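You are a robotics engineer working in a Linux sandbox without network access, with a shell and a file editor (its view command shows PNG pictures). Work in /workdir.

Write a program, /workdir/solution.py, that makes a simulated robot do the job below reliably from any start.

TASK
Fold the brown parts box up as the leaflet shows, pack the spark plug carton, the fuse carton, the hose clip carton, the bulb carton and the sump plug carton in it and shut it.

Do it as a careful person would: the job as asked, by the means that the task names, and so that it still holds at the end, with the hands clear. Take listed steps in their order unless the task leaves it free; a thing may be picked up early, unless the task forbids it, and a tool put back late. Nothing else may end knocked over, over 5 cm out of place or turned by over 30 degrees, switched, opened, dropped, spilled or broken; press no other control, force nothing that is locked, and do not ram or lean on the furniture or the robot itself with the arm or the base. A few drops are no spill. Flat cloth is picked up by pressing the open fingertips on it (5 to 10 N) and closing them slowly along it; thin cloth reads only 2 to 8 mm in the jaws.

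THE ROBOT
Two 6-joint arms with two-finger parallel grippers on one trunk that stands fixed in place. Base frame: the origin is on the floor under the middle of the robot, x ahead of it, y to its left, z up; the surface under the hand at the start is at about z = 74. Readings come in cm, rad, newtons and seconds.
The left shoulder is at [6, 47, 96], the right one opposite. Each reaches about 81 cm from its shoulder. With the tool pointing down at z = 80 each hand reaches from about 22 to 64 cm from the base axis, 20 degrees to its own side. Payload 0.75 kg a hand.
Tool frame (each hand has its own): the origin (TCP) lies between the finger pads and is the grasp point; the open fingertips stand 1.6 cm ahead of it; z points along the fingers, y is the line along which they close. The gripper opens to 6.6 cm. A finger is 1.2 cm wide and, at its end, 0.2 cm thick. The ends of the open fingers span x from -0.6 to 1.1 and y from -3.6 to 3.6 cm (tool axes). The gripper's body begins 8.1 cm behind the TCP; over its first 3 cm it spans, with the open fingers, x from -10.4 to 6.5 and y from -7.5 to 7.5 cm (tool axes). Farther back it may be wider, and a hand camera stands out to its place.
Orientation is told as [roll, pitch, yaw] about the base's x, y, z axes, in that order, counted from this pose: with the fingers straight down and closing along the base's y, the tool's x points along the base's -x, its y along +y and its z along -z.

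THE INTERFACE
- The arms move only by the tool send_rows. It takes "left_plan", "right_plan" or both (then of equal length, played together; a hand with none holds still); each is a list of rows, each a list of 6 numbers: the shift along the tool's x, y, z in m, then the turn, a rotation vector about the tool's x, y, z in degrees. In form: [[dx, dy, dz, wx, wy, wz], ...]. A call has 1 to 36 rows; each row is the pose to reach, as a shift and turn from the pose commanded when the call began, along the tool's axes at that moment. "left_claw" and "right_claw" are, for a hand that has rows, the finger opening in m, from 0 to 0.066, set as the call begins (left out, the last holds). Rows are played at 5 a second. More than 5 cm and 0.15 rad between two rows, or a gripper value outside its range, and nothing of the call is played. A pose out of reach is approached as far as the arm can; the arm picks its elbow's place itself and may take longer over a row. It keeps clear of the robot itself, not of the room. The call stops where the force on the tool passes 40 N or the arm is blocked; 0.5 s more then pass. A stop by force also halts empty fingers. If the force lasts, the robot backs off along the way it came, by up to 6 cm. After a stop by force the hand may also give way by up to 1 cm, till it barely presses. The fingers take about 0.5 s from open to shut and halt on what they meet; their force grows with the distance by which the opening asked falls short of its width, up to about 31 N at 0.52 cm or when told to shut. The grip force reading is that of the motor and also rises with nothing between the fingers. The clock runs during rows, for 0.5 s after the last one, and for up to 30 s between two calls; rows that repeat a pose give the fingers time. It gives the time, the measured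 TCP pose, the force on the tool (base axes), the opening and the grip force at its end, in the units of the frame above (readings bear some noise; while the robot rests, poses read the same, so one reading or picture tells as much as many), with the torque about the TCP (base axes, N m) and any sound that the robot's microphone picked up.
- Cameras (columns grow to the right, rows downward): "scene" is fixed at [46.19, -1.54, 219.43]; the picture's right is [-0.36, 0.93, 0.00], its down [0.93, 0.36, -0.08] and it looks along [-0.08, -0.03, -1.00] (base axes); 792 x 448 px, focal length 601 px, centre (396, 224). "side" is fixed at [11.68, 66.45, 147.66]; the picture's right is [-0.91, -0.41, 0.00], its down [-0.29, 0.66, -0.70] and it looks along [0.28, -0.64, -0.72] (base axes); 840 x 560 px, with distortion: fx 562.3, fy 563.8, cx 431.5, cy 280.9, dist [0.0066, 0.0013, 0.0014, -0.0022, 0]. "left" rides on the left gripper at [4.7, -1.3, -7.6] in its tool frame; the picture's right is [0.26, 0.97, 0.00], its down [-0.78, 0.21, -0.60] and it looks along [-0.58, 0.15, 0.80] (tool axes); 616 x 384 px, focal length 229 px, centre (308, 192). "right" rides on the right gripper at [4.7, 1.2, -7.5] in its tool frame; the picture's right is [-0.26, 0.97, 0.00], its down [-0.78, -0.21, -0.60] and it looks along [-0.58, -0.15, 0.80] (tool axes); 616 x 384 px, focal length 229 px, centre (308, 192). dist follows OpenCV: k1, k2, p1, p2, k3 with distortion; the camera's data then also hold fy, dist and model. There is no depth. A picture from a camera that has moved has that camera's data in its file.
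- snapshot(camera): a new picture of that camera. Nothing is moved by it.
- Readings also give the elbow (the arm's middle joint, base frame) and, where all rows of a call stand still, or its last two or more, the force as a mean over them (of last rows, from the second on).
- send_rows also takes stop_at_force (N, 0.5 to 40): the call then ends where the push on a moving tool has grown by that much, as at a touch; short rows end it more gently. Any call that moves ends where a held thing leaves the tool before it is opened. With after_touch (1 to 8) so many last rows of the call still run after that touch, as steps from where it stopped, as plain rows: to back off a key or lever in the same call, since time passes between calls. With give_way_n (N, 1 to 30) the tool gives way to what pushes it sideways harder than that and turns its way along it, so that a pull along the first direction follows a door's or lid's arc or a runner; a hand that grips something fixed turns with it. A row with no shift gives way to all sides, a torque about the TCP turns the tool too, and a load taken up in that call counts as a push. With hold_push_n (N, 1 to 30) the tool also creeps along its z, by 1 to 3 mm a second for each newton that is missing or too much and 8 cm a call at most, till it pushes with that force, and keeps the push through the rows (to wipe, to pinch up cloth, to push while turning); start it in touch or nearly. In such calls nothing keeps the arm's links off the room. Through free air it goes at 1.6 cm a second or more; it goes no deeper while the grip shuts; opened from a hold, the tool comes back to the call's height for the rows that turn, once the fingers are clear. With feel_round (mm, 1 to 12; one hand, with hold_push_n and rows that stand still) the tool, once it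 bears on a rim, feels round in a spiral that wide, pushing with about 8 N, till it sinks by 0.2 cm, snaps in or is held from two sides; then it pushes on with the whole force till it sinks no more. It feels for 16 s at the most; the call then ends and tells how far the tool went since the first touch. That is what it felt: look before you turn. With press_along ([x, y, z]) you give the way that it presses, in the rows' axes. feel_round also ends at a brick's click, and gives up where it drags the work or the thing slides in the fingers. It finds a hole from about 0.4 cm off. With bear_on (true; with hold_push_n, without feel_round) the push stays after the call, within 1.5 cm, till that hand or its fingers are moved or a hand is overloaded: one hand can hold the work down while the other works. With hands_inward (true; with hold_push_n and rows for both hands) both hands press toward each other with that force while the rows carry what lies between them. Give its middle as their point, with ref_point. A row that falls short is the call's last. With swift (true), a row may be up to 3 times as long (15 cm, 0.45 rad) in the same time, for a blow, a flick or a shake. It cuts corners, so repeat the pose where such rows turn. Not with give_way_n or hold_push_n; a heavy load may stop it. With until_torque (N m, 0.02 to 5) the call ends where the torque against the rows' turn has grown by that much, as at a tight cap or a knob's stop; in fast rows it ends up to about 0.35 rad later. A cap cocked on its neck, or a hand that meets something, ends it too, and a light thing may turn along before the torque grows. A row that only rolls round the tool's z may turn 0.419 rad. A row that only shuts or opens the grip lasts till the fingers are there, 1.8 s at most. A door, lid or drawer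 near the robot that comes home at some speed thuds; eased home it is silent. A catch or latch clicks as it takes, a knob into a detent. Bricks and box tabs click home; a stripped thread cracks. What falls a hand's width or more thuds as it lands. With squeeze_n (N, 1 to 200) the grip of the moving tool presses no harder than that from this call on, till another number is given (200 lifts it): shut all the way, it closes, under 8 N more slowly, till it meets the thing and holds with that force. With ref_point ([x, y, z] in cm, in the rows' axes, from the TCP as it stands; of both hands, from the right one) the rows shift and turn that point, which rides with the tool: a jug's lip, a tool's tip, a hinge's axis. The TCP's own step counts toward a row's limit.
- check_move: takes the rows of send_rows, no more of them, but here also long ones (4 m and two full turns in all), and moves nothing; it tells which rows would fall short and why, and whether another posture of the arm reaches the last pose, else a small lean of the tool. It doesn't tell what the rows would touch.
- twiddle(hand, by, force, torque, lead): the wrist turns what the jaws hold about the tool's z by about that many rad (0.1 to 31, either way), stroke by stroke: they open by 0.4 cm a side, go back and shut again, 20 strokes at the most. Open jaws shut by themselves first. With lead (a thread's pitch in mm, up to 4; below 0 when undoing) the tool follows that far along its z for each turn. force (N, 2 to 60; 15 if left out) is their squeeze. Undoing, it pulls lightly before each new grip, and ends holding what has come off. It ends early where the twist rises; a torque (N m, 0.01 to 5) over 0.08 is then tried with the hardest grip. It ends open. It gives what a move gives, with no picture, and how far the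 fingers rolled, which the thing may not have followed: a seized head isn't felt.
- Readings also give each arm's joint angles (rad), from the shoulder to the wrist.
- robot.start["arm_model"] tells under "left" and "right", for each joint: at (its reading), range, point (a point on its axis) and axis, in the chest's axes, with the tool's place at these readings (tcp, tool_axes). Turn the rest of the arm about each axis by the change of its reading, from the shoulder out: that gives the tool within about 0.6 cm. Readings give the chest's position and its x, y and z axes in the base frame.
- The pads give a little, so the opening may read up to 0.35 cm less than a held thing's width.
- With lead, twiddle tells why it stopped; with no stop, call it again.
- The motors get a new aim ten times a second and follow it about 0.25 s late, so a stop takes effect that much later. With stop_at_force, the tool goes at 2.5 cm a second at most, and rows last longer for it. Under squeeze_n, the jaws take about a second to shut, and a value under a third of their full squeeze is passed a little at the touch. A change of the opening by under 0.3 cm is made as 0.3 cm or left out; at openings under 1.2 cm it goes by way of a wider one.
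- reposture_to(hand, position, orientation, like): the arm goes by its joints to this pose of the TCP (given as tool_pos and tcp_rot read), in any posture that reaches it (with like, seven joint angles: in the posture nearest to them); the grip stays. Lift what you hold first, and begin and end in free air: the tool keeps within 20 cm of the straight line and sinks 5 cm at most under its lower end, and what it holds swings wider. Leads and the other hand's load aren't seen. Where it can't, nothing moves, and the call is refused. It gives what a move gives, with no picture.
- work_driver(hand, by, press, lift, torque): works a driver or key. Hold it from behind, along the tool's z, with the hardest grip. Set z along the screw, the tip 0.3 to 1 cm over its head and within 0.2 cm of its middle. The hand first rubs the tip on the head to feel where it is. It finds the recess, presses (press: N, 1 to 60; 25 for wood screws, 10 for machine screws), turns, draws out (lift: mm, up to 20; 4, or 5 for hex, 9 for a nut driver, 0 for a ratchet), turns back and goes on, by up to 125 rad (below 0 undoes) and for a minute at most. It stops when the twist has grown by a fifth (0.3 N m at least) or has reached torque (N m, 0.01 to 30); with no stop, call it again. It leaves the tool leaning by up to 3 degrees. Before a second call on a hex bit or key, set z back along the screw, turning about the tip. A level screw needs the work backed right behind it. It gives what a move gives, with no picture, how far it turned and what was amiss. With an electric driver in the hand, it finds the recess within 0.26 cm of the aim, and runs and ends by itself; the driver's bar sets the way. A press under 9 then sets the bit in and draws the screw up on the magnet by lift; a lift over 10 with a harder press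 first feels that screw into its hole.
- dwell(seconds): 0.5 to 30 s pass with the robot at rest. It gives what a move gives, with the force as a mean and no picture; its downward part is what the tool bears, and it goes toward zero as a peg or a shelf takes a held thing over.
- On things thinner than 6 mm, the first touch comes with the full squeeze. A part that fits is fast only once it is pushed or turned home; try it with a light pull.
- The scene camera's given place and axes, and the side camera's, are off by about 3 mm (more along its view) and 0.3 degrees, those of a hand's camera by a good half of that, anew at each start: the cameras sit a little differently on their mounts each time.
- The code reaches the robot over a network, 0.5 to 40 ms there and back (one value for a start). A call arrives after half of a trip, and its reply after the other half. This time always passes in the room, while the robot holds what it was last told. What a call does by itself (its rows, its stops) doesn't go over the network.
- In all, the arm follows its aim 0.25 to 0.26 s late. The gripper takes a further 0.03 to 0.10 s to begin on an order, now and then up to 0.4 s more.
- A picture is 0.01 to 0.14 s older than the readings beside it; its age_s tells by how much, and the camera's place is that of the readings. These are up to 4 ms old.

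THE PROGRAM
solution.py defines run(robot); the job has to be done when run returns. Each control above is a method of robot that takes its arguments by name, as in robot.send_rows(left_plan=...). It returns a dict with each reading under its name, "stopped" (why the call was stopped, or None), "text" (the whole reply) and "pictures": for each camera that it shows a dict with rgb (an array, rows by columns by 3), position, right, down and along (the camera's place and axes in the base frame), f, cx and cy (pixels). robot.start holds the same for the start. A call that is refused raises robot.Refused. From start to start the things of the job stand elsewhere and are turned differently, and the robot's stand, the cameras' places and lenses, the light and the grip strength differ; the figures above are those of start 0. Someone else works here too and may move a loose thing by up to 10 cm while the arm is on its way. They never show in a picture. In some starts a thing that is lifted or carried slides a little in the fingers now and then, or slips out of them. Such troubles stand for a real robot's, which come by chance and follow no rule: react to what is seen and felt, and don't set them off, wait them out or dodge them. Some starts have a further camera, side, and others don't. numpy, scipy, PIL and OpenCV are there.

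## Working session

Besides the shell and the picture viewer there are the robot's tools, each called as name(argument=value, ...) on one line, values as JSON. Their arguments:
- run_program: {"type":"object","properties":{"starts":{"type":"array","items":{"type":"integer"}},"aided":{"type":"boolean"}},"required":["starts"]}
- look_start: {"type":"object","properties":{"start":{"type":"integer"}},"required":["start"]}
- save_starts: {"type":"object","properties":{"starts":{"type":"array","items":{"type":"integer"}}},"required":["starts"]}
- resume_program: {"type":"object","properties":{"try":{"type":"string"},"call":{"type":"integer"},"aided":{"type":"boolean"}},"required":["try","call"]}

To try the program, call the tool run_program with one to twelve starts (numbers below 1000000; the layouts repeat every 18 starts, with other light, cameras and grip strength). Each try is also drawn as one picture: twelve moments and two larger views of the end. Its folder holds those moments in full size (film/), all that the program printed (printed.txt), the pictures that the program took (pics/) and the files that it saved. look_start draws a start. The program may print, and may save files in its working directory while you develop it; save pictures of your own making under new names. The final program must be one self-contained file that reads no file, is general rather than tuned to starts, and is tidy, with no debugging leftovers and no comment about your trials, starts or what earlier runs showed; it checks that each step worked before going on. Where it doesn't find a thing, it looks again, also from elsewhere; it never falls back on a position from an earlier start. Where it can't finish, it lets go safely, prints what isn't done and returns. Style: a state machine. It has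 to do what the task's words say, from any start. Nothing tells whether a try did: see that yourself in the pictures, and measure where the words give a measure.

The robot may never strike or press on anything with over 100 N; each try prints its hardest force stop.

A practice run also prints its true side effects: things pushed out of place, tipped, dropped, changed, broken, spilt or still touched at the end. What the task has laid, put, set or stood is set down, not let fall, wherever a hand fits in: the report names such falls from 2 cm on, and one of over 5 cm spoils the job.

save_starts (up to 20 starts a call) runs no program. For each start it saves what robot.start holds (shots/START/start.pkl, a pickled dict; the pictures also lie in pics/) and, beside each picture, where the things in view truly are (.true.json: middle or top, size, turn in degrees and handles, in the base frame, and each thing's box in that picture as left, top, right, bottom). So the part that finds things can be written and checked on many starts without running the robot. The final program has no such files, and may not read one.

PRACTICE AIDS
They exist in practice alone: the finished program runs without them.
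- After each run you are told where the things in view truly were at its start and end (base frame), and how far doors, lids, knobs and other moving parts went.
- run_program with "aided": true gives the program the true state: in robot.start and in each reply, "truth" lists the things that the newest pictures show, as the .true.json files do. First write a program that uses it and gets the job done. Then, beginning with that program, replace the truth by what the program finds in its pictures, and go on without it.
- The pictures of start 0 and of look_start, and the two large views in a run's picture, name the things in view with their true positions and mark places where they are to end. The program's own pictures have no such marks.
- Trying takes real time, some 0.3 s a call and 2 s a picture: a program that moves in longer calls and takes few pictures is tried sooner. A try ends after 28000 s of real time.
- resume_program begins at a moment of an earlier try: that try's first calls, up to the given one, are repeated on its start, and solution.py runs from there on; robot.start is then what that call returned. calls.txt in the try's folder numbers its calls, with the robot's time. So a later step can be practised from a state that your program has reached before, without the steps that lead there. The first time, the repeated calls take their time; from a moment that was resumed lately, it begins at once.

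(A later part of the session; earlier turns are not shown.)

```bash
cd /workdir; cat src/d_workplace.py
```

```text
# ---------------------------------------------------------------- moving about the bench

NO_PUSH = np.zeros(3)
PLATFORM_EDGE, PLATFORM_TOP = 18.0, 83.3  # the robot's own deck overhangs the bench
# Where the box is worked on, with y toward the front arm's side, and where hands come low around it.
Place = namedtuple('Place', 'x y room')
FOLDING_PLACE = Place(40.3, 4.0, (((-19, 19), (-24, 26)), ((-3.5, 10), (-34, 0)), ((-4.5, 4.5), (0, 38))))
PACKING_PLACE = Place(35.5, 2.5, (((-4.5, 4.5), (0, 43)),))
ROOM_FOR_BLANK = (((-17.5, 17.5), (-15.5, 27)), ((-12, 12), (-21, 33.5)))
# Offset from the blank's middle, lean away from the arm, lean across, and roll, for the left hand.
CALIBRATION_VIEWS = (((-3, 10, 15), 0.3, 0, 0), ((2, 8, 10), 0.5, 0.4, 70), ((-6, 6, 10), 0, -0.4, -70),
                     ((-3, 2, 10), 0.6, -0.3, -20), ((-2, 6, 9), 0.7, -0.6, 60), ((-4, 14, 11), 0, 0.3, 30))


class Workplace(Rig):
    """Knows where things are, and moves the hands in the box frame.

    The front arm is the one on the front wall's side, the rear arm the one on the lid's.
    """

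    def __init__(self, robot):
        super().__init__(robot)
        self.box = self.bench = self.leaflet = None
        self.cartons = [Carton(name) for name in CARTONS]
        self.packed = []

    @property
    def front(self):
        return self.arms[self.box.mirror < 0]

    @property
    def rear(self):
        return self.arms[self.box.mirror > 0]

    def other(self, arm):
        return self.arms[arm is self.arms[0]]

    def tool(self, point, fingers, x=X, finger=None, gap=OPEN, depth=1.6):
        """The pose that brings to a point the middle between the fingers, or the finger on one side."""
        axes = self.box.axes
        R = frame(axes @ fingers, axes @ x)
        y = 0 if finger is None else gap / 2 * np.sign(R[:, 1] @ axes @ finger)
        return Pose(self.box.world(point) - R @ [FINGERTIP[0], y, depth], R)

    def plan(self, arm, poses, push=None, **how):
        return arm.line(poses, push=None if push is None else self.box.axes @ push, **how)

    def go(self, arm, poses, push=None, **how):
        self.play(self.plan(arm, poses, push, **how))

    def swing(self, arm, pose, **how):
        self.play(arm.swing(pose, **how))

    def rise(self, arm, height, **how):
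        self.go(arm, [arm.raised(arm.goal, height)], step=2.5, **how)

    def draw_back(self, arm, distance, **how):
        self.go(arm, [Pose(arm.goal.p - arm.goal.R[:, 2] * distance, arm.goal.R)], step=2.5, **how)

    def relax(self, arm):
        self.go(arm, [arm.goal], NO_PUSH, rest=2)

    def reach(self, arm, pose, above, claw, tolerance=0.15):
        """Come down on a pose from above and settle there."""
        self.swing(arm, arm.raised(pose, above), claw=claw)
        self.go(arm, [pose], step=2, rest=1, learn=True)
        self.settle(arm, tolerance)

    def pinch(self, arm, what):
        self.go(arm, [arm.goal], claw=0, rest=4)
        if not 0.08 < arm.gap < 0.6:
            raise Trouble(f'the fingers missed the {what}')

    def stand_by(self, arm, x=X):
        """Wait above the arm's own end of the blank."""
        y, height = (-18, 11) if arm is self.front else (27, 11 + 22 * sin(self.box.angle['back']))
        self.swing(arm, self.tool((0, y, height), lean(22, y * Y), x))

    def hold_down(self, arm, y, tilt=30):
        """Press on the middle line of the box with closed fingers, so that it stays put."""
        def fingertips(z):
            return self.tool((0, y, z), lean(tilt, -Y if arm is self.front else Y))

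        self.stand_by(self.other(arm))
        self.swing(arm, fingertips(9.5), claw=0, rest=1)
        self.check_box_unmoved()
        self.go(arm, [fingertips(1.5)], step=2, rest=1, learn=True)
        self.settle(arm, 0.3)
        self.go(arm, [fingertips(0.4)], step=0.3, rest=1)
        self.go(arm, [arm.goal], -22 * Z, rest=2)

    def let_go(self, arm, height=9):
        self.relax(arm)
        self.rise(arm, height)

    def stow(self, *arms):
        """Take hands out over the bench's ends, where they hide nothing."""
        for arm in arms:
            if arm.goal.p[2] < TABLE + 22:
                self.rise(arm, TABLE + 22 - arm.goal.p[2])
        self.play(*(arm.swing(Pose(vec(20, 66 * arm.side, 104), TOOL_DOWN), claw=OPEN) for arm in arms))

    def obstacles(self, but=None):
        others = [each.points() for each in self.cartons if each is not but]
        return cKDTree(np.vstack([self.box.surface()] + others))

    def crowding(self, arm, pose, gap, obstacles):
        """By how much the gripper comes too near to anything, at a pose and on the way down to it."""
        poses = [arm.raised(pose, height) for height in (3, 7)] + [pose]
        if not all(arm.reaches(each, 0.06) for each in poses):
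            return math.inf
        shape = np.tile(gripper_points(gap), (len(poses), 1))
        points = np.vstack([each.p + gripper_points(gap) @ each.R.T for each in poses])
        (x, _, z), up = points.T, FINGERTIP[2] - shape[:, 2]
        on_leaflet = self.leaflet[map_index(points + X * (1.5 - 0.8 * (z - TABLE))[:, None])]
        distance = np.min([obstacles.query(points, distance_upper_bound=2)[0],
                           np.hypot((x - PLATFORM_EDGE).clip(0), (z - PLATFORM_TOP).clip(0)) - 0.3,
                           np.linalg.norm((points - arm.shoulder)[:, :2], axis=1) - 11,
                           np.where(up > 2, z - TABLE - 0.6, 2), np.where(on_leaflet, -1, 2)], 0)
        return np.max(0.35 + 0.07 * up.clip(0, 10) - distance)

    def pressing(self, arm, tracks, obstacles):
        """Poses in which the closed fingertips press along the first of some tracks that they can."""
        for points, tilt, swing in product(tracks, (22, 32, 10, 42, 50), (0, 30, -30, 60, -60, 90, -90)):
            R = frame(lean(tilt, rot(Z * math.radians(swing)) @ (arm.shoulder - points[0]) * [1, 1, 0]), -X)
            poses = [Pose(point - R @ FINGERTIP, R) for point in points]
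            if all(self.crowding(arm, Pose(p + 0.3 * Z, R), 0, obstacles) < 0.1 and arm.inverse(Pose(p, R))[4] > 0.35
                   for p, _ in (poses[0], poses[len(poses) // 2], poses[-1])):
                return poses
        raise Trouble(f'the {arm.name} hand cannot press at {np.round(tracks[0][0]).tolist()}')

    # ---- seeing

    def overviews(self):
        """Pictures of the bench: from the fixed cameras, then from the hands, which must be stowed."""
        yield self.scene_picture()
        if 'side' in self.robot.start['pictures']:
            yield Picture(self.robot.snapshot(camera='side')['pictures']['side'])
        for arm in self.arms:
            for x, y in ((32, 40), (50, 36), (38, 14)):
                pose = Pose(vec(x, y * arm.side, TABLE), frame(lean(20, arm.side * Y), -X))
                self.swing(arm, arm.raised(pose, 24), claw=OPEN, rest=2)
                yield self.hand_picture(arm)
            self.stow(arm)

    def find_blank(self):
        self.bench, self.leaflet = bench_maps(self.scene_picture())
        for picture in self.overviews():
            box = Box(vec(FOLDING_PLACE.x, 0, TABLE), math.pi)
            if box.search(picture, np.radians(np.arange(0, 360, 3))):
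                self.box = Box(box.centre, box.yaw)
                if self.box.fit([picture], shift=(2, 4)) > 0.5:
                    return
        raise Trouble('the blank is not to be seen')

    def sight_blank(self, arm):
        """Locate the hand's camera against the blank from several poses, and its fingertips."""
        views, pictures = [], []
        for offset, away, across, roll in CALIBRATION_VIEWS:
            point = self.box.centre + vec(*offset) * [1, arm.side, 1]
            out = unit((point - arm.shoulder) * [1, 1, 0])
            axes = frame(-Z + out * away + np.cross(Z, out) * across * arm.side,
                         rot(Z * math.radians(roll * arm.side)) @ -out)
            self.swing(arm, arm.raised(Pose(point, axes), 0), claw=OPEN, rest=2)
            picture = self.hand_picture(arm)
            pictures.append(picture)
            expected = picture.project(arm.pose.p + FINGERTIP_CORNERS @ arm.pose.R.T)
            picture.slack = (2, 8)
            if self.box.fit([picture], shift=(1e-3, 1e-3), reaches=(40, 30, 20, 12, 8, 5, 4, 3, 3)) > 0.45:
                views.append((arm.q, picture))
        self.stow(arm)
        if len(views) < 4:
            raise Trouble(f'the {arm.name} camera does not find the blank')
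        return views, fingertip_pixels(pictures, expected)

    def calibrate_on_blank(self):
        shift, turn = self.calibrate([self.sight_blank(arm) for arm in self.arms])
        self.box.centre, self.box.yaw = rot(Z * turn) @ self.box.centre + shift, self.box.yaw + turn
        scene = self.scene_picture()
        scene.slack = (0.35, 0.3)
        if self.box.fit([scene], shift=(1e-3, 1e-3), reaches=(8, 6, 4, 3, 3)) < 0.5:
            raise Trouble('the blank has been moved')
        self.scene_pose = scene.pose

    def find_cartons(self):
        """Locate every carton that is not packed yet; the hands must be stowed."""
        missing = [carton for carton in self.cartons if carton not in self.packed]
        for picture in self.overviews():
            missing = [carton for carton in missing if not carton.search(picture, self.bench)]
            if not missing:
                return self.stow_all()
        raise Trouble(f'the {missing[0].name} carton is not to be seen')

    def stow_all(self, but=None):
        out = [arm for arm in self.arms if arm is not but and abs(arm.goal.p[1]) < 62]
        if out:
            self.stow(*out)

    def look(self, ranges=None, viewer=None):
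        """Update the box's pose, and the angles of the hinges named with the range each may be in.

        If an angle stays in doubt, the viewer, a free hand, looks again from higher up.
        """
        ranges, pictures = ranges or {}, []
        for again in (False, True):
            if again:
                self.rise(viewer, 7, claw=OPEN, rest=1)
            pictures += [self.hand_picture(arm) for arm in self.arms if abs(arm.goal.p[1]) < 45]
            pictures.append(self.scene_picture())
            if self.box.fit(pictures, ignore=ranges) < 0.3:
                self.find_box_again(pictures, ranges)
            lead = min([self.box.scan(pictures, hinge, *span) for hinge, span in ranges.items()], default=99)
            self.box.fit(pictures, loose=ranges, reaches=(5, 4, 3))
            if lead > 5 or viewer is None:
                break
        return self.box.angle

    def check_box_unmoved(self):
        centre, yaw = self.box.centre, self.box.yaw
        self.look()
        if np.linalg.norm(self.box.centre - centre) + 15 * abs(wrap(self.box.yaw - yaw)) > 2.5:
            raise Trouble('the box has been moved')

    def find_box_again(self, pictures, ranges):
        for picture in pictures[::-1]:
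            box = copy.deepcopy(self.box)
            if (box.search(picture, box.yaw + np.radians(np.arange(-45, 46, 3)))
                    and box.fit(pictures, ignore=ranges, shift=(2, 5)) > 0.3):
                self.box = box
                return
        raise Trouble('the box is not to be seen')

    # ---- shifting the box

    def placed(self, place, share=1.0):
        """A copy of the box that has come a share of the way to a place, square to the robot."""
        box = copy.deepcopy(self.box)
        box.centre = box.centre + share * (vec(place.x, place.y * box.mirror, TABLE) - box.centre)
        box.yaw += share * wrap(math.pi * (box.mirror > 0) - box.yaw)
        return box

    def is_at(self, place, slack):
        goal = self.placed(place)
        return (abs(vec(*(goal.centre - self.box.centre)[:2], goal.yaw - self.box.yaw)) < slack * vec(0.9, 2, 0.05)).all()

    def drag_box(self, place):
        """Press a fingertip of each hand on the card and slide it to a place."""
        boxes = [self.placed(place, share) for share in np.linspace(0, 1, 13)]
        obstacles = self.obstacles()
        front = (-3,) if self.box.angle['front'] > 5 else (-15, -10, -3)
        rear = (5,) if self.box.angle['back'] > 5 else (24, 17, 10)
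        paths = {arm: self.pressing(arm, [[box.world((0, y, 0.4)) for box in boxes] for y in choices], obstacles)
                 for arm, choices in ((self.front, front), (self.rear, rear))}
        for arm, path in paths.items():
            self.swing(arm, arm.raised(path[0], 10), claw=0)
        self.look()
        if np.linalg.norm(self.box.centre - boxes[0].centre) > 1.5:
            return
        self.play(*(arm.line([arm.raised(path[0], 1)], step=2, rest=1, learn=True) for arm, path in paths.items()))
        self.play(*(arm.line(path[:1], step=0.3, rest=2, push=-8 * Z) for arm, path in paths.items()))
        ways = {arm: (path[-1].p - path[0].p) / max(0.7, np.linalg.norm(path[-1].p - path[0].p))
                for arm, path in paths.items()}
        self.play(*(arm.line(path[1:] + [Pose(path[-1].p + 0.3 * ways[arm], path[-1].R)], step=2, rest=1,
                             push=5 * ways[arm] - 11 * Z) for arm, path in paths.items()))
        self.box = boxes[-1]
        self.play(*(arm.line([arm.goal], rest=2, push=NO_PUSH) for arm in paths))
        self.play(*(arm.line([arm.raised(arm.goal, 11)], step=2.5) for arm in paths))
        self.look()

    def room_needed(self, place):
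        """Map of where the blank slides on its way to a place, and where the hands come low there."""
        needed = np.zeros(MAP_POINTS.shape[:2], bool)
        for share in np.linspace(0, 1, 9):
            local = self.placed(place, share).local(MAP_POINTS)
            for (x0, x1), (y0, y1) in ROOM_FOR_BLANK + place.room * int(share):
                needed |= (local[..., 0] > x0) & (local[..., 0] < x1) & (local[..., 1] > y0) & (local[..., 1] < y1)
        return needed
```

```bash
cd /workdir; cat src/e_cartons.py src/g_job.py
```

```text
# ---------------------------------------------------------------- handling the cartons

# Each carton's middle on the floor of the box, and the way its length lies. The rim of the floor
# stays free for the lid's wings and flap.
SLOTS = {'spark plug': (-3.9, -2.7, X), 'fuse': (4.8, -2.55, X), 'hose clip': (-5.0, 2.5, Y),
         'bulb': (-0.15, 2.6, Y), 'sump plug': (5.0, 2.6, Y)}
HALF_TURN = np.diag([-1.0, -1.0, 1.0])
Transfer = namedtuple('Transfer', 'cost arm grip gap source target')


def combine(outer, inner):
    return Pose(outer.p + outer.R @ inner.p, outer.R @ inner.R)


def inverted(pose):
    return Pose(-pose.R.T @ pose.p, pose.R.T)


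class CartonHandling(Workplace):
    """Picks cartons up and sets them down, on the bench or in the box."""

    def plan_transfer(self, carton, target, snug=0.1):
        """The best way to hold a carton so that it can be taken up and set down at a target."""
        obstacles, width, best = self.obstacles(carton), carton.size[1], Transfer(math.inf, *[None] * 5)

        def options(arm, pose, grip, gaps, limit):
            for each in (pose, Pose(pose.p, pose.R @ HALF_TURN)):
                tool = combine(each, grip)
                for gap in gaps:
                    crowding = self.crowding(arm, tool, gap, obstacles)
                    if crowding < limit:
                        strain = 0.15 * abs(arm.solve(tool)[5]) + max(0, np.linalg.norm(arm.wrist(tool)) - 56) / 3
                        yield 4 * max(crowding, 0) + strain + gaps[0] - gap, gap, each

        for pitch in (0, 15, -15, 30, -30):
            R = rot(Y * math.radians(pitch)) @ TOOL_DOWN
            grip = Pose(Z * (carton.size[2] / 2 - 0.75) + R @ (0.8 * Z - FINGERTIP), R)
            for arm in self.arms:
                picks = list(options(arm, carton.pose, grip, (min(width + 2.2, OPEN), width + 1.2), 0.1))
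                places = picks and list(options(arm, target, grip, (width + 0.5,), snug))
                if places:
                    pick, place = (min(each, key=lambda option: option[0]) for each in (picks, places))
                    cost = abs(pitch) / 25 + pick[0] + place[0]
                    if cost < best.cost:
                        best = Transfer(cost, arm, grip, pick[1], pick[2], place[2])
        return best if best.arm else None

    def travel(self, arm, pose, above, claw=None):
        """Go to some height above a pose, over whatever part of the box stands in between."""
        card, start = self.box.surface(), arm.goal
        way = np.linspace(start.p[:2], pose.p[:2], 20)
        beneath = card[cKDTree(way).query(card[:, :2])[0] < 8, 2]
        level = beneath.max(initial=TABLE + 2.5) + 4.5
        if start.p[2] < level:
            self.rise(arm, level - start.p[2])
        self.swing(arm, arm.raised(pose, max(above, level - pose.p[2])), claw=claw)
        self.go(arm, [arm.raised(pose, above)], step=2, rest=2, learn=True)

    def spot(self, arm, carton):
        """Locate a carton with a hand's camera near where it should be; tell how far off it was."""
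        picture, expected = self.hand_picture(arm), carton.pose.p
        pose, match = carton.fit(picture, carton.pose, 1.5, 20)
        if match > 0.55:
            carton.pose = pose
        elif not (carton.search(picture, self.bench & around(expected, 13))
                  or carton.search(self.scene_picture(), self.bench)):
            raise Trouble(f'the {carton.name} carton is not where it was')
        return np.linalg.norm(carton.pose.p - expected)

    def transfer(self, carton, plan):
        """Carry a carton as planned. False if it turns out to lie elsewhere, and is left alone."""
        arm, width = plan.arm, carton.size[1]
        self.stow_all(but=arm)
        carton.pose = plan.source
        self.travel(arm, combine(carton.pose, plan.grip), 7, plan.gap)
        if self.spot(arm, carton) > 1.2 or turn_between(carton.pose.R, plan.source.R) > 0.35:
            return False
        pick = combine(carton.pose, plan.grip)
        self.go(arm, [arm.raised(pick, 2.6)], step=2, rest=1, learn=True)
        self.settle(arm, 0.15)
        self.go(arm, [pick], step=0.7, rest=1)
        self.go(arm, [pick], claw=0, rest=4)
        if abs(arm.gap - width + 0.15) > 0.45:
            self.rise(arm, 7, claw=plan.gap)
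            return False
        held = combine(inverted(arm.pose), carton.pose)
        self.carrying = arm, pick
        self.travel(arm, combine(plan.target, plan.grip), 7)
        if arm.gap < width - 0.7:
            raise Trouble(f'the {carton.name} carton slipped out')
        self.set_down(carton, plan, held)
        return True

    def set_down(self, carton, plan, held):
        """Lower a held carton onto its target, allowing for how it now sits in the fingers."""
        arm, R = plan.arm, plan.target.R @ plan.grip.R
        held.p[1] = 0
        seen, match = carton.fit(self.hand_picture(arm), combine(arm.pose, held), 1.5, 15, arm.pose.R[:, 1])
        if match > 0.3:
            held = combine(inverted(arm.pose), seen)
        place = Pose(plan.target.p - R @ held.p - 0.05 * Z, R)
        self.go(arm, [arm.raised(place, 2.8)], step=1.5, rest=1, learn=True)
        self.settle(arm, 0.12)
        self.go(arm, [place], step=0.5, rest=2)
        self.carrying = None
        self.go(arm, [place], claw=carton.size[1] + 0.6, rest=3)
        self.go(arm, [arm.raised(place, 2.5)], step=0.8)
        self.rise(arm, 6, rest=1)
        carton.pose = plan.target
        self.spot(arm, carton)

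    def put_back(self):
        """Return a carton that is still in the fingers to where it was taken from."""
        (arm, pick), self.carrying = self.carrying, None
        if arm.gap > 1.5:
            self.travel(arm, pick, 4)
            self.go(arm, [pick], step=0.7, rest=2)

    def nearest_arm(self, carton):
        return self.arms[int(carton.pose.p[1] < 0)]

    def free_spots(self, carton, keep_free):
        """Poses on the bench with room for a carton and for fingers round it, nearest first."""
        taken = keep_free | ~self.bench | (MAP_X < PLATFORM_EDGE + 5)[:, None]
        for other in self.cartons:
            if other is not carton:
                taken |= around(other.pose.p, other.size[0] / 2 + 2)
        room = cv2.distanceTransform((~taken).astype(np.uint8), cv2.DIST_L2, 5) * MAP_CELL
        spots = MAP_POINTS[::4, ::4][room[::4, ::4] > carton.size[0] / 2 + 1]
        spots = spots[np.linalg.norm((spots - self.nearest_arm(carton).shoulder)[:, :2], axis=1) < 56]
        return spots[np.argsort(np.linalg.norm(spots - carton.pose.p, axis=1))] + Z * carton.size[2] / 2

    def set_aside(self, carton, keep_free):
        """Move a carton to a free spot, or slide it toward one if the fingers can't get round it."""
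        spots = self.free_spots(carton, keep_free)
        if not len(spots):
            raise Trouble(f'there is no room for the {carton.name} carton')
        for spot in spots[:9:2]:
            for axes in (carton.pose.R, np.eye(3)):
                plan = self.plan_transfer(carton, Pose(spot, axes))
                if plan:
                    return self.transfer(carton, plan)
        return self.slide(carton)

    def slide(self, carton):
        """Press a fingertip on a carton and draw it some way into the open."""
        arm = self.nearest_arm(carton)
        obstacles, top = self.obstacles(carton), carton.pose.p + Z * carton.size[2] / 2
        ways = [rot(Z * bearing) @ X for bearing in np.radians(np.arange(0, 360, 30))]

        def openness(shift):
            there = Pose(carton.pose.p + shift, carton.pose.R)
            points = carton.points(there)
            if not self.bench[map_index(points)].all():
                return -math.inf
            return min(obstacles.query(carton.points(Pose(carton.pose.p + shift / 3, there.R)))[0].min() * 3,
                       obstacles.query(points)[0].min(), points[:, 0].min() - PLATFORM_EDGE - 3,
                       (66 - np.linalg.norm((there.p - arm.shoulder)[:2])) / 2)

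        shift = max((8 * way for way in ways), key=openness)
        press = self.pressing(arm, [[top, top + shift]], obstacles)[0]
        self.stow_all(but=arm)
        self.travel(arm, press, 7, 0)
        before = carton.pose.p
        if self.spot(arm, carton) < 1.2:
            press = Pose(press.p + carton.pose.p - before, press.R)
            self.reach(arm, arm.raised(press, 1), 2, 0)
            self.go(arm, [press], step=0.3)
            self.play(arm.line([press], rest=2, push=-5 * Z))
            self.play(arm.line([Pose(press.p + shift, press.R)], step=0.7, rest=1, push=unit(shift) - 5 * Z))
            self.let_go(arm, 7)
            carton.pose = Pose(carton.pose.p + shift, carton.pose.R)
            self.spot(arm, carton)

    def clear_room(self, place):
        """Set aside the cartons that are in the way of the box at a place, or on its way there."""
        needed = self.room_needed(place)
        keep_free = needed | self.room_needed(PACKING_PLACE)
        for _ in range(3 * len(self.cartons)):
            in_the_way = [carton for carton in self.cartons
                          if carton not in self.packed and needed[map_index(carton.points())].any()]
            if not in_the_way:
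                return
            self.set_aside(in_the_way[0], keep_free)
        raise Trouble('cartons are still in the way')

    def bring_box_to(self, place, slack=1.0):
        for _ in range(4):
            self.clear_room(place)
            if self.is_at(place, slack):
                return
            self.drag_box(place)
        raise Trouble('the box does not slide to its place')

    def lies_inside(self, carton):
        local = self.box.local(carton.points())
        return abs(local[:, 0]).max() < 9.2 and -5.2 < local[:, 1].min() and local[:, 1].max() < 6.9

    def cartons_show(self):
        """Whether the cartons' colours can be seen from above inside the box."""
        picture = self.scene_picture()
        pixels = picture.project(self.box.world(grid((-8, 8), (-4.5, 5.5), (2.5, 2.6), step=0.5)))[None]
        return sum(picture.sample(colour, pixels).mean() for colour in ('green', 'red', 'blue')) > 0.02

    def pack_carton(self, carton):
        x, y, along = SLOTS[carton.name]
        for _ in range(5):
            slot = Pose(self.box.world((x, y, CARD + carton.size[2] / 2)), frame(Z, self.box.axes @ along))
            plan = self.plan_transfer(carton, slot, snug=0.7)
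            if plan is None:
                self.set_aside(carton, self.room_needed(PACKING_PLACE))
            elif self.transfer(carton, plan):
                self.look()
                if self.lies_inside(carton):
                    return self.packed.append(carton)
        raise Trouble(f'the {carton.name} carton does not go into the box')


# ---------------------------------------------------------------- the job

class State(Enum):
    SURVEY = 'find the blank and calibrate the arms'
    SIDES = 'fold the sides up'
    FRONT_EARS = 'turn the front ears in'
    FRONT_WALL = 'roll the front wall over the ears'
    BACK_EARS = 'turn the back ears in'
    LID_PANELS = "fold the lid's wings and flap"
    BACK_WALL = 'raise the back wall'
    PACK = 'pack the cartons'
    SHUT = 'shut the lid'
    DONE = 'take the hands away'


# The hinges that a step works on, with the range in which a failure may leave each.
UNSURE = {State.SIDES: {'side': (0, 111), 'front ear': (-33, 54)},
          State.FRONT_EARS: {'front ear': (-33, 120)},
          State.FRONT_WALL: {'front': (0, 93)},
          State.BACK_EARS: {'back ear': (-45, 120)},
          State.LID_PANELS: {'wing': (0, 120), 'flap': (0, 120)},
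          State.BACK_WALL: {'back': (0, 90)},
          State.SHUT: {'back': (0, 93), 'lid': (0, 93)}}


class Job(Folding):
    """The state machine: each state does its step, checks it and names the next state."""

    TRIES = 3

    def run(self, state=State.SURVEY):
        failures = Counter()
        troubled = False
        while state is not State.DONE:
            try:
                if troubled and state is not State.SURVEY:
                    self.take_stock(state)
                state, troubled = getattr(self, state.name.lower())(), False
            except (Trouble, self.robot.Refused) as trouble:
                print(f'Could not {state.value}: {trouble}')
                troubled = True
                failures[state, len(self.packed)] += 1
                self.come_clear()
                if failures[state, len(self.packed)] >= self.TRIES:
                    steps = list(State)
                    print('Not done:', '; '.join(step.value for step in steps[steps.index(state):-1]))
                    return
        print('The box is folded, packed and shut.')

    def come_clear(self):
        """Ease off, let go of whatever is held, and take both hands away."""
        for arm in self.arms:
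            try:
                if self.carrying and self.carrying[0] is arm:
                    self.put_back()
                self.play(arm.line([arm.goal], push=NO_PUSH, rest=2))
                self.play(arm.line([arm.goal], claw=min(arm.gap + 2.5, OPEN), rest=2))
                if arm.goal.p[2] < TABLE + 20:
                    self.draw_back(arm, 6)
                    self.rise(arm, 6)
            except (Trouble, self.robot.Refused) as trouble:
                print(f'Could not free the {arm.name} hand: {trouble}')
        for arm in self.arms:
            try:
                self.stow(arm)
            except (Trouble, self.robot.Refused) as trouble:
                print(f'Could not stow the {arm.name} hand: {trouble}')

    def take_stock(self, state):
        """Find everything anew after a failure, with the folds that the failed step may have changed."""
        self.look()
        self.find_cartons()
        self.stand_by(self.front)
        self.look({hinge: span for hinge in HINGES for name, span in UNSURE.get(state, {}).items()
                   if hinge in (name, sided(name, 1), sided(name, -1))})

    def overbend(self, hinge, crease, top, low, aim):
        """Crease a hinge until it rests at no less than an angle, farther over each time."""
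        for _ in range(3):
            if self.box.angle[hinge] >= low:
                return
            crease(top)
            top = min(top + max(0, aim - self.box.angle[hinge]) / 0.6, top + 15, 168)
        if self.box.angle[hinge] < low - 6:
            raise Trouble(f'the {hinge} springs back to {self.box.angle[hinge]:.0f} degrees')

    def survey(self):
        for arm in self.arms:
            self.reposture(arm, vec(20, 66 * arm.side, 104))
        self.scene_pose = None
        self.find_blank()
        self.calibrate_on_blank()
        self.find_cartons()
        return State.SIDES

    def sides(self):
        self.bring_box_to(FOLDING_PLACE)
        self.hold_down(self.rear, 2.5)
        for side in (1, -1):
            self.stand_by(self.front)
            if self.box.angle[sided('side', side)] < 50:
                self.raise_side(side)
            self.overbend(sided('side', side), partial(self.crease_side, side), 150, 84, 92)
        self.let_go(self.rear)
        return State.FRONT_EARS

    def front_ears(self):
        self.bring_box_to(FOLDING_PLACE, 1.8)
        self.hold_down(self.rear, 15)
        for side in (-1, 1):
            self.overbend(sided('front ear', side), partial(self.turn_front_ear, side), 151, 79, 88)
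        self.swing(self.front, self.tool((0, -19, 11), lean(12, -Y)), claw=4.6)
        self.let_go(self.rear)
        return State.FRONT_WALL

    def front_wall(self):
        self.bring_box_to(FOLDING_PLACE, 1.8)
        self.hold_down(self.rear, 2.5)
        if self.box.angle['inner'] < 40:
            self.raise_front()
        self.roll_front()
        self.clamp_front()
        self.latch_front()
        sprung = dict(self.box.angle)
        self.box.angle.update(zip(FRONT_CHAIN, (90, 90, 90)))
        if self.look({'front': (35, 95)})['front'] < 80:
            self.box.angle = sprung
            raise Trouble('the tabs do not hold')
        return State.BACK_EARS

    def back_ears(self):
        self.bring_box_to(FOLDING_PLACE, 2.2)
        self.reach(self.front, self.on_wall_top(-6, 7), 4, 0, 0.4)
        self.press_wall_top(22)
        for side in (1, -1):
            self.overbend(sided('back ear', side), partial(self.sweep_back_ear, side), 156, 86, 95)
        self.stand_by(self.rear)
        self.let_go(self.front, 5)
        return State.LID_PANELS

    def lid_panels(self):
        self.look()
        self.bring_box_to(FOLDING_PLACE, 1.4)
        self.hold_down(self.front, 16, 38)
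        wings = [(sided('wing', side), Edge(vec(side * 9.69, 19.8, 0), side * X, 4.51, -Y, 6.4, 7, 10), 28, 10, 150, 87, 95)
                 for side in (1, -1)]
        flap = ('flap', Edge(vec(0, 26.49, 0), Y, 4.51, X, 6.4, 7, 9), 0, 30, 124, 68, 76)
        for hinge, edge, aside, last_tilt, top, low, aim in wings + [flap]:
            self.stand_by(self.rear, edge.x)
            edge = self.start_panel(self.rear, edge, [hinge], 42, 0.35)
            crease = partial(self.crease_lid_panel, hinge, edge, aside=aside, last_tilt=last_tilt)
            self.overbend(hinge, crease, top, low, aim)
        self.let_go(self.front)
        return State.BACK_WALL

    def back_wall(self):
        self.bring_box_to(PACKING_PLACE)
        if self.box.angle['back'] < 25:
            self.hold_down(self.front, 0, 22)
            self.lift_lid()
            self.raise_back()
            self.let_go(self.front, 12)
            self.box.angle['back'] = 45
            if self.look({'back': (0, 90)}, self.front)['back'] < 25:
                raise Trouble('the back wall stays down')
        return State.PACK

    def pack(self):
        for carton in self.cartons:
            if carton not in self.packed:
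                self.pack_carton(carton)
        return State.SHUT

    def shut(self):
        self.stow_all(but=self.front)
        self.close_lid()
        self.stand_by(self.front)
        lid = self.look({'lid': (60, 96)}, self.front)['lid']
        self.stow(*self.arms)
        if lid < 78 or self.cartons_show():
            raise Trouble('the lid does not stay shut')
        return State.DONE


def run(robot):
    Job(robot).run()
```

```bash
cd /workdir; cat src/f_folding.py
```

```text
# ---------------------------------------------------------------- folding

# A flat panel as a fingertip meets it: a point on its hinge, the way out to its edge and how far
# that is, the tool's x, the opening and the tool's lean, and the push that makes the edge stick.
Edge = namedtuple('Edge', 'root out length x gap tilt push')
FRONT_CHAIN = ('front', 'top', 'inner')
FINGER_UNDER = 0.55  # height at which a fingertip slides under a lifted edge


def bearing(degrees):
    """Direction across the box, from the lid's way up and over toward the front."""
    return vec(0, cos(degrees), sin(degrees))


class Folding(CartonHandling):
    """The folds. Card springs back, so each one is bent well past square and held for a while."""

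    SET_TIME = 9

    def edge_tip(self, edge, radius, height, tilt=None, aside=0):
        """The pose with the outer fingertip at a distance from the hinge and at a height."""
        fingers = -unit(Z + edge.out * math.tan(math.radians(tilt or edge.tilt)) + Y * math.tan(math.radians(aside)))
        return self.tool(edge.root + edge.out * radius + Z * height + Y * aside / 11, fingers, edge.x, edge.out, edge.gap)

    def pry(self, arm, edge, lift, push, curl=0.0):
        """Start a flat panel by friction: push a fingertip against its cut edge and rise with it.

        Gives the edge with its root at the height at which the fingertip met the table.
        """
        holder, length, out = self.other(arm), edge.length, edge.out
        self.reach(arm, self.edge_tip(edge, length + 0.9, 1.2), 7, edge.gap)
        self.go(arm, [self.edge_tip(edge, length + 0.7, -0.25)], -2 * Z, step=0.5, rest=2)
        edge = edge._replace(root=edge.root + Z * (arm.pose.p[2] - arm.goal.p[2] - 0.25))
        self.go(arm, [self.edge_tip(edge, length + 0.1, -0.1)], -3 * out - 2 * Z, step=0.3, rest=1)

        def press(poses, angle, force, upward, **how):
            force = -(out * cos(angle) + Z * sin(angle)) * force + (Z * cos(angle) - out * sin(angle)) * upward
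            self.play(self.plan(arm, poses, force, **how),
                      self.plan(holder, [holder.goal], -force * [0.6, 0.6, 0] - 27 * Z))

        def on_arc(angle, loose=0.0):
            radius = length * cos(curl * angle / 2)
            return self.edge_tip(edge, radius * cos(angle) + loose, radius * sin(angle))

        press([self.edge_tip(edge, length, -0.1)], 0, push, -2, rest=2)
        for start, end, step in ((0, 10, 0.16), (10, 22, 0.16), (22, lift, 0.4)):
            press([on_arc((start + end) / 2), on_arc(end)], 0.8 * end, push * (1 - start / 90), 2,
                  step=step, rest=3 * (end == lift))
        press([on_arc(lift, 0.3)], 0, 0, 0, rest=1)
        self.go(arm, [self.edge_tip(edge, length + 1, length * sin(lift))], step=1.5)
        return edge

    def start_panel(self, arm, edge, hinges, lift, gap_needed, curl=0.0):
        """Pry until the panel's edge stays clear of the table by a gap, harder each time."""
        def is_up():
            R, t = (each[list(PANELS).index(hinges[-1])] for each in self.box.frames())
            return (R @ (edge.root + edge.out * edge.length) + t)[2] > TABLE + gap_needed

        felt, extras = edge, [0, 2, 3.5]
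        while not is_up():
            if not extras:
                raise Trouble(f'the {hinges[-1]} does not come up')
            felt = self.pry(arm, edge, lift, edge.push + extras.pop(0), curl)
            self.look({hinge: (0, 45) for hinge in hinges}, arm)
        return felt

    # ---- sides and ears

    def ear_grip(self, side, angle, back=0.0):
        """The grip on a front ear's root that stays the same while its side is raised to an angle."""
        fingers = lean(38, -Y)
        bend = math.degrees(math.atan(cos(angle) * cos(38) / sin(38)))
        up, inward = vec(side * cos(angle), 0, sin(angle)), vec(-side * sin(angle), 0, cos(angle))
        along, face = -Y * cos(bend) + inward * sin(bend), inward * cos(bend) + Y * sin(bend)
        point = vec(side * 10.17, -7.09, CARD / 2) + 3.7 * up + 1.6 * along - fingers * back
        return self.tool(point, fingers, np.cross(fingers, face), depth=1.2)

    def raise_side(self, side):
        """Lift the front ear, take hold of it and carry the side up by it."""
        arm, ear = self.front, sided('front ear', side)
        edge = Edge(vec(side * 12.6, -7.09, 0), -Y, 5.99, X, 4.6, 12, 6)
        ground = self.start_panel(arm, edge, [ear], 46, 0.9).root[2]

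        def under(y, height):
            return self.tool((side * 13.87, y, ground + height), lean(38, -Y), X, -Y, 4.6)

        self.go(arm, [under(-15, 3), under(-14.2, FINGER_UNDER)], claw=4.6, step=1.5, rest=1, learn=True)
        self.go(arm, [under(-12, FINGER_UNDER - 0.1), under(-10.9, FINGER_UNDER)], step=0.5)
        self.go(arm, [self.ear_grip(side, 0, 1.3)], claw=1.6, step=0.4, rest=1)
        self.go(arm, [self.ear_grip(side, 0)], step=0.4, rest=1)
        self.pinch(arm, ear)
        for start, end, force in ((0, 15, 3), (15, 35, 4.5), (35, 60, 4.5), (60, 85, 3), (85, 108, 1)):
            way = unit(self.box.axes.T @ (self.ear_grip(side, end + 1).p - self.ear_grip(side, end - 1).p))
            self.go(arm, [self.ear_grip(side, angle) for angle in np.linspace(start, end, 5)[1:]], force * way, step=0.5)
        self.dwell(4)
        self.relax(arm)
        self.go(arm, [self.ear_grip(side, 90)], claw=OPEN, rest=1)
        self.box.angle[sided('back ear', side)] = -27  # it has trailed on the table

    def crease_side(self, side, top):
        """With the open fingers astride a raised side, press it over to an angle with the outer one."""
        arm, x = self.front, self.box.axes.T @ self.ear_grip(side, 90).R[:, 0]

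        def outside(angle):
            point = (side * (10.17 + 3.9 * cos(angle) + 0.15 * sin(angle)), -2.5, 0.3 + 3.9 * sin(angle) - 0.15 * cos(angle))
            return self.tool(point, lean(38, -Y), x, side * X)

        self.go(arm, [self.tool((side * 13.8, -2.5, 3.4), lean(38, -Y), x, side * X)], claw=OPEN)
        for start, end, force in ((75, 90, 2), (90, 125, 3), (125, top, 10)):
            self.go(arm, [outside(angle) for angle in np.linspace(start, end, 4)[1:]],
                    force * vec(-side * sin(end), 0, cos(end)), step=0.5, rest=1)
        self.dwell(self.SET_TIME)
        self.go(arm, [outside(top - 10)], NO_PUSH)
        self.go(arm, [outside(angle) for angle in np.arange(top - 20, 65, -10)])
        self.rise(arm, 8)
        self.look({sided('side', side): (0, 120), sided('front ear', side): (-35, 55)}, arm)

    def turn_front_ear(self, side, top):
        """Grip an upright ear from above and swing it in about its hinge."""
        arm, ear = self.front, sided('front ear', side)
        wall = self.box.angle[sided('side', side)]

        def grip(angle):
            along = vec(-side * sin(angle), -cos(angle), 0)
            return self.tool(vec(side * (10.17 + 4 * cos(wall)), -7.09, 3.2) + 4.7 * along, -Z, -side * along)

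        first = max(self.box.angle[ear], -14)
        self.reach(arm, grip(first), 6, 6.2 if first < 50 else 3, 0.2)
        self.pinch(arm, ear)
        self.go(arm, [grip(angle) for angle in (*np.arange(first + 10, top, 10), top)], step=0.8, turn=0.11, rest=1)
        self.dwell(self.SET_TIME)
        self.go(arm, [grip(angle) for angle in (*np.arange(top - 10, 90, -10), 88)], step=0.8, turn=0.11, rest=1)
        self.go(arm, [arm.goal], claw=2, rest=2)
        self.rise(arm, 7)
        self.look({ear: (0, 130)}, arm)

    def sweep_back_ear(self, side, top):
        """Push a back ear round with the closed fingers."""
        arm = self.rear

        def behind(angle, clear=0.0):
            along, inward = vec(-side * sin(angle), cos(angle), 0), vec(-side * cos(angle), -sin(angle), 0)
            point = vec(side * 10.17, 7.09, 2.1) + 4.6 * along - inward * (0.7 + clear)
            return self.tool(point, lean(35, Y - 0.4 * side * X))

        first = self.box.angle[sided('back ear', side)] - 25
        self.reach(arm, behind(first - 5, 1.3), 7, 0, 0.4)
        self.go(arm, [behind(angle) for angle in (*np.arange(first, top, 15), top)],
                vec(-side * cos(top), -sin(top), 0), rest=1)
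        self.dwell(self.SET_TIME)
        self.go(arm, [behind(angle) for angle in np.arange(top - 10, 55, -15)], NO_PUSH)
        self.rise(arm, 8)
        self.look({sided('back ear', side): (0, 130)}, arm)

    # ---- the rolled front wall

    @staticmethod
    def on_inner_wall(folds, along, off=0.0, x=5.6):
        """A point on the inner wall, given the angles of front wall, wall top and inner wall."""
        front, top, inner = 180 - np.cumsum(folds)
        return (vec(x, -7.42, CARD / 2) + 5.3 * bearing(front) + 0.68 * bearing(top)
                + along * bearing(inner) + off * bearing(inner + 90))

    def inner_grip(self, folds, back=0.0):
        return self.tool(self.on_inner_wall(folds, 2.9 + back), lean(90 - sum(folds), -Y), depth=1.2)

    def inner_grips(self, start, end, count=3):
        return [self.inner_grip(folds) for folds in np.linspace(start, end, count + 1)[1:]]

    def raise_front(self):
        """Lift the inner wall's edge, take hold of it, stand the front wall up and crease the inner wall."""
        arm = self.front
        edge = Edge(vec(0, -7.42, 0), -Y, 11.15, X, 4.6, 12, 6)
        ground = self.start_panel(arm, edge, ['front', 'inner'], 36, 0.9, curl=0.85).root[2]

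        def under(point):
            return self.tool(point, lean(45, -Y), X, -Y, 4.6)

        self.swing(arm, under((5.6, -20.5, 4)), claw=4.6)
        self.go(arm, [under((5.6, -19.5, ground + FINGER_UNDER))], rest=1, learn=True)
        self.go(arm, [under((5.6, -17.6, ground + FINGER_UNDER - 0.1)), under(self.on_inner_wall((14, 5, 5), 3.7, 0.3))],
                1.5 * Y, step=0.5)
        taken, upright, bent, over, rest = (32, 7, 6), (87, 6, 5), (55, 8, 35), (27, 10, 83), (42, 6, 47)
        self.go(arm, [self.inner_grip(taken, 1.2)], claw=1.6, step=0.5, rest=1)
        self.go(arm, [self.inner_grip(taken)], NO_PUSH, step=0.4, rest=1)
        self.pinch(arm, 'inner wall')
        self.go(arm, self.inner_grips(taken, upright, 5), 2 * Y, step=0.7)
        self.dwell(4)
        self.go(arm, self.inner_grips(upright, bent) + self.inner_grips(bent, over), -2 * Z, step=0.4)
        self.dwell(5)
        self.go(arm, self.inner_grips(over, rest), NO_PUSH)
        self.go(arm, [self.inner_grip(rest, 1), self.inner_grip(rest, 5)], claw=4)
        self.box.angle.update(zip(FRONT_CHAIN, rest))

    def astride_front(self, folds, shift=0.0):
        """Pose and opening with one finger on the inner wall and the other low on the front wall."""
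        upright = folds if folds[0] >= 86 else (86, 14, 56)
        foot = vec(5.6, -7.42, CARD / 2) + 2.7 * bearing(180 - upright[0]) + 0.15 * bearing(270 - upright[0])
        span = self.on_inner_wall(upright, 3, 0.15) - foot
        tilt, gap = np.clip(math.degrees(math.atan2(span[2], span[1])), 0, 60), np.linalg.norm(span)
        return self.tool(self.on_inner_wall(folds, 3, 0.15) + shift, lean(tilt, -Y), X, Y, gap), gap

    def roll_front(self):
        """Close the fingers astride the front wall, so that the inner wall curls down over the ears."""
        arm, rest = self.front, (42, 6, 47)
        approach = [self.astride_front(rest, shift)[0] for shift in (vec(0, -7, 6), vec(0, -6, 1), -3 * Y)]
        self.go(arm, approach, claw=self.astride_front(rest)[1], step=2, rest=1)
        self.go(arm, [self.astride_front(folds)[0] for folds in (rest, (58, 8, 49), (72, 11, 52), (86, 14, 56))],
                vec(0, 1.5, -2), step=0.7)
        for folds in ((88, 15, 70), (88, 16, 85), (88, 18, 100), (88, 22, 115), (88, 35, 120)):
            pose, gap = self.astride_front(folds)
            self.go(arm, [pose], -3 * Z * (folds[2] < 110), claw=gap, step=0.5, turn=0.06, rest=1)
            if arm.force[2] > 22:
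                raise Trouble('the inner wall jams')

    def clamp_front(self):
        """Squeeze the rolled wall shut; the fingertips follow its foot down, and the tabs ride over the floor."""
        arm = self.front

        def astride(y, z, inward=0.3):
            return self.tool((5.4, y, z), lean(22, X + inward * Y))

        self.box.angle.update(zip(FRONT_CHAIN, (52, 35, 82)))  # as it springs back if it is let go
        self.go(arm, [astride(-6.7, 2.8, 0)], -2 * Z, claw=2.6, rest=1)
        self.go(arm, [astride(-6.35, 2.3)], -3 * Z, claw=3.3, step=0.4, rest=1)
        self.go(arm, [astride(-6.5, 1.7)], claw=2.2, step=0.3, rest=1)
        for _ in range(4):
            self.go(arm, [astride(-6.9, 1.0)], -2 * Z, claw=0, step=0.3, rest=7)
            if 0.5 < arm.gap < 1.15:
                return self.go(arm, [astride(-7.05, 1.0, 0)], -6 * Z, rest=1)
            self.go(arm, [astride(-6.6, 0.5 + 0.6 * arm.gap)], NO_PUSH, claw=min(arm.gap + 0.6, OPEN), rest=2)
        raise Trouble('the front wall does not close up')

    def latch_front(self):
        """Let the rear hand keep the tabs over their slots, while the front hand presses them home."""
        front, rear = self.front, self.rear

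        def at_tab(y, z):
            return self.tool((-5.9, y, z), lean(44, Y + 0.2 * X))

        self.relax(rear)
        self.go(rear, [self.tool((0, 2.5, 1.5), lean(30, Y)), at_tab(0, 1.5), at_tab(-5, 1.0)], step=1.5, rest=1, learn=True)
        self.go(rear, [at_tab(-6.6, 0.8)], -2 * Y, step=0.3, rest=2)
        self.go(rear, [at_tab(-6.6, 0.45)], vec(0, -5, -2), step=0.3, rest=2)
        self.go(rear, [rear.goal], vec(0, -5, -11), rest=2)
        self.go(front, [front.goal], NO_PUSH, claw=2.2, rest=2)
        self.draw_back(front, 8)
        self.go(front, [self.on_wall_top(-7.5, 8), self.on_wall_top(-6, 7)], claw=0, step=2, rest=1, learn=True)
        self.press_wall_top(13)
        self.go(rear, [at_tab(-6.6, 1.6)], -6 * Y, step=0.3, rest=2)
        self.press_wall_top(32)
        self.dwell(2)
        self.go(rear, [at_tab(-5, 1.8)], NO_PUSH, step=0.3)
        self.draw_back(rear, 6)
        self.rise(rear, 8)
        self.dwell(3)
        self.let_go(front, 5)

    def on_wall_top(self, y, z, x=4.5):
        return self.tool((x, y, z), lean(52, -Y))

    def press_wall_top(self, force, x=4.5):
        """Bear on the front wall's top with the fingers' flank, harder step by step, until the arm feels a force."""
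        arm = self.front
        if not arm.push.any():
            self.go(arm, [self.on_wall_top(-6, 5.5, x)], -5 * Z, step=0.3, rest=1)
        for _ in range(4):
            missing = force - np.linalg.norm(arm.force)
            if missing < 1.5:
                return
            self.go(arm, [self.on_wall_top(-6, 5.35, x)], (arm.push[2] - 0.75 * missing) * Z, rest=3)

    # ---- wings, flap and lid

    def crease_lid_panel(self, hinge, edge, top, aside, last_tilt):
        """Slide the outer fingertip under a pried wing or flap and carry it over to an angle."""
        arm, length = self.rear, edge.length

        def outside(angle):
            radius = length - 1.1
            return self.edge_tip(edge, radius * cos(angle) + 0.15 * sin(angle), radius * sin(angle) + 0.15 * (1 - cos(angle)),
                                 np.interp(angle, (90, 160), (edge.tilt, last_tilt)), np.interp(angle, (60, 110), (0, aside)))

        self.go(arm, [self.edge_tip(edge, length + 0.9, 1.2)], claw=edge.gap, step=1.5, learn=True)
        self.go(arm, [self.edge_tip(edge, length + 0.5, 0.25)], step=0.5, rest=1)
        self.go(arm, [self.edge_tip(edge, length - 0.3, 0.2), outside(24), outside(40), outside(60)], -3 * edge.out, step=0.5)
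        for start, end in ((60, top - 45), (top - 45, top)):
            self.go(arm, [outside(angle) for angle in np.linspace(start, end, 4)[1:]],
                    4 * (Z * cos(end) - edge.out * sin(end)), step=0.65, rest=int(end == top))
        self.dwell(self.SET_TIME)
        self.go(arm, [outside(angle) for angle in np.arange(top - 15, 0.6 * top - 25, -15)], NO_PUSH, step=0.9)
        self.rise(arm, 6)
        self.look({hinge: (0, 125)}, arm)

    def behind_lid(self, back, lid=0.0, along=10.5, off=0.0):
        """The pose with the closed fingertips on the lid's outer face, at these two folds."""
        point = (vec(0, 7.42, CARD / 2) + 5.27 * bearing(back) + along * bearing(back + lid)
                 + (0.15 + off) * bearing(back + lid - 90))
        return self.tool(point, lean(np.interp(back + lid, (10, 40, 120, 180), (35, 45, 45, 25)), Y))

    def lift_lid(self):
        """Lift the lid by its flap, so that it stays far enough up for a finger to get under."""
        arm, flap, first = self.rear, self.box.angle['flap'], self.box.angle['back']

        def grip(back, out=0.0):
            direction = bearing(flap + 8 + first if back == first else max(flap, 100) + 0.6 * back)
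            point = vec(0, 7.42, CARD / 2) + 19.07 * bearing(back) + (2.4 + out) * direction
            return self.tool(point, -direction, depth=1.2)

        self.reach(arm, grip(first, 1), 5, 4, 0.3)
        self.go(arm, [grip(first)])
        self.pinch(arm, 'flap')
        self.go(arm, [grip(back) for back in (9, 18, 27, 37) if back > first], Z, step=1.2, rest=1)
        self.dwell(4)
        self.go(arm, [grip(24), grip(11)], NO_PUSH, step=1.5)
        self.go(arm, [grip(11), grip(11, 5)], claw=4, step=1.5)

    def raise_back(self):
        """Get the closed fingers under the lifted lid and stand the back wall up."""
        arm, behind = self.rear, self.behind_lid
        self.swing(arm, behind(22, 0, 22), claw=0)
        self.go(arm, [behind(4, 0, 16.5)], step=2.5, learn=True)
        self.go(arm, [behind(1, 0, 15.5)], rest=1)
        self.go(arm, [behind(1.3, 0, 13.4), behind(10, 0, 11.5), *map(behind, (20, 35, 50, 65, 80, 90)), behind(90, 14)],
                -Y, step=1.2, rest=1)
        self.dwell(self.SET_TIME)
        self.go(arm, [*map(behind, (85, 70, 55, 40)), behind(25, 0, 17)], NO_PUSH, step=2)
        self.rise(arm, 10)

    def on_flap(self, lid, flap, along=3.0):
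        point = vec(0, 7.42, 5.42) + 13.8 * bearing(90 + lid) + along * bearing(90 + lid + flap) + 0.3 * bearing(lid + flap)
        return self.tool(point, lean(58, -Y))

    def close_lid(self):
        """Sweep the lid over; the front hand steadies the box, then bends the flap in past the wall."""
        front, rear, behind = self.front, self.rear, self.behind_lid
        self.reach(front, self.on_wall_top(-6, 7, 0), 4, 0, 0.4)
        self.press_wall_top(16, 0)
        self.reach(rear, behind(self.box.angle['back'] - 26, 0, 17), 8, 0, 0.5)
        self.go(rear, [behind(back) for back in (25, 40, 55, 70, 80, 88) if back > self.box.angle['back'] - 25], -Y, step=1.5)
        self.go(rear, [behind(90, lid) for lid in (10, 20, 30, 40, 50)], -2 * Z)
        self.box.angle.update(back=90, lid=50)
        self.relax(front)
        self.draw_back(front, 3)
        self.go(front, [self.on_flap(50, 50)], step=2)
        self.go(front, [self.on_flap(50, 84), self.on_flap(50, 109)], Y, step=0.6)
        self.play(self.plan(rear, [behind(90, lid) for lid in (58, 66, 74)], -2.5 * Z, step=0.5, rest=1),
                  self.plan(front, [self.on_flap(58, 111), self.on_flap(66, 111, 2.7), self.on_flap(74, 110, 2.3)], step=0.5))
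        self.go(rear, [behind(90, 80)], step=0.4, rest=1)
        self.relax(front)
        self.draw_back(front, 3.5)
        self.go(rear, [behind(90, 90)], step=0.4, rest=1)
        self.go(rear, [rear.goal], vec(0, -1, -7), rest=3)
        self.dwell(self.SET_TIME)
        self.relax(rear)
        self.go(rear, [behind(90, 90, off=12)], rest=2)
        self.box.angle.update(back=90, lid=90, flap=90)
```

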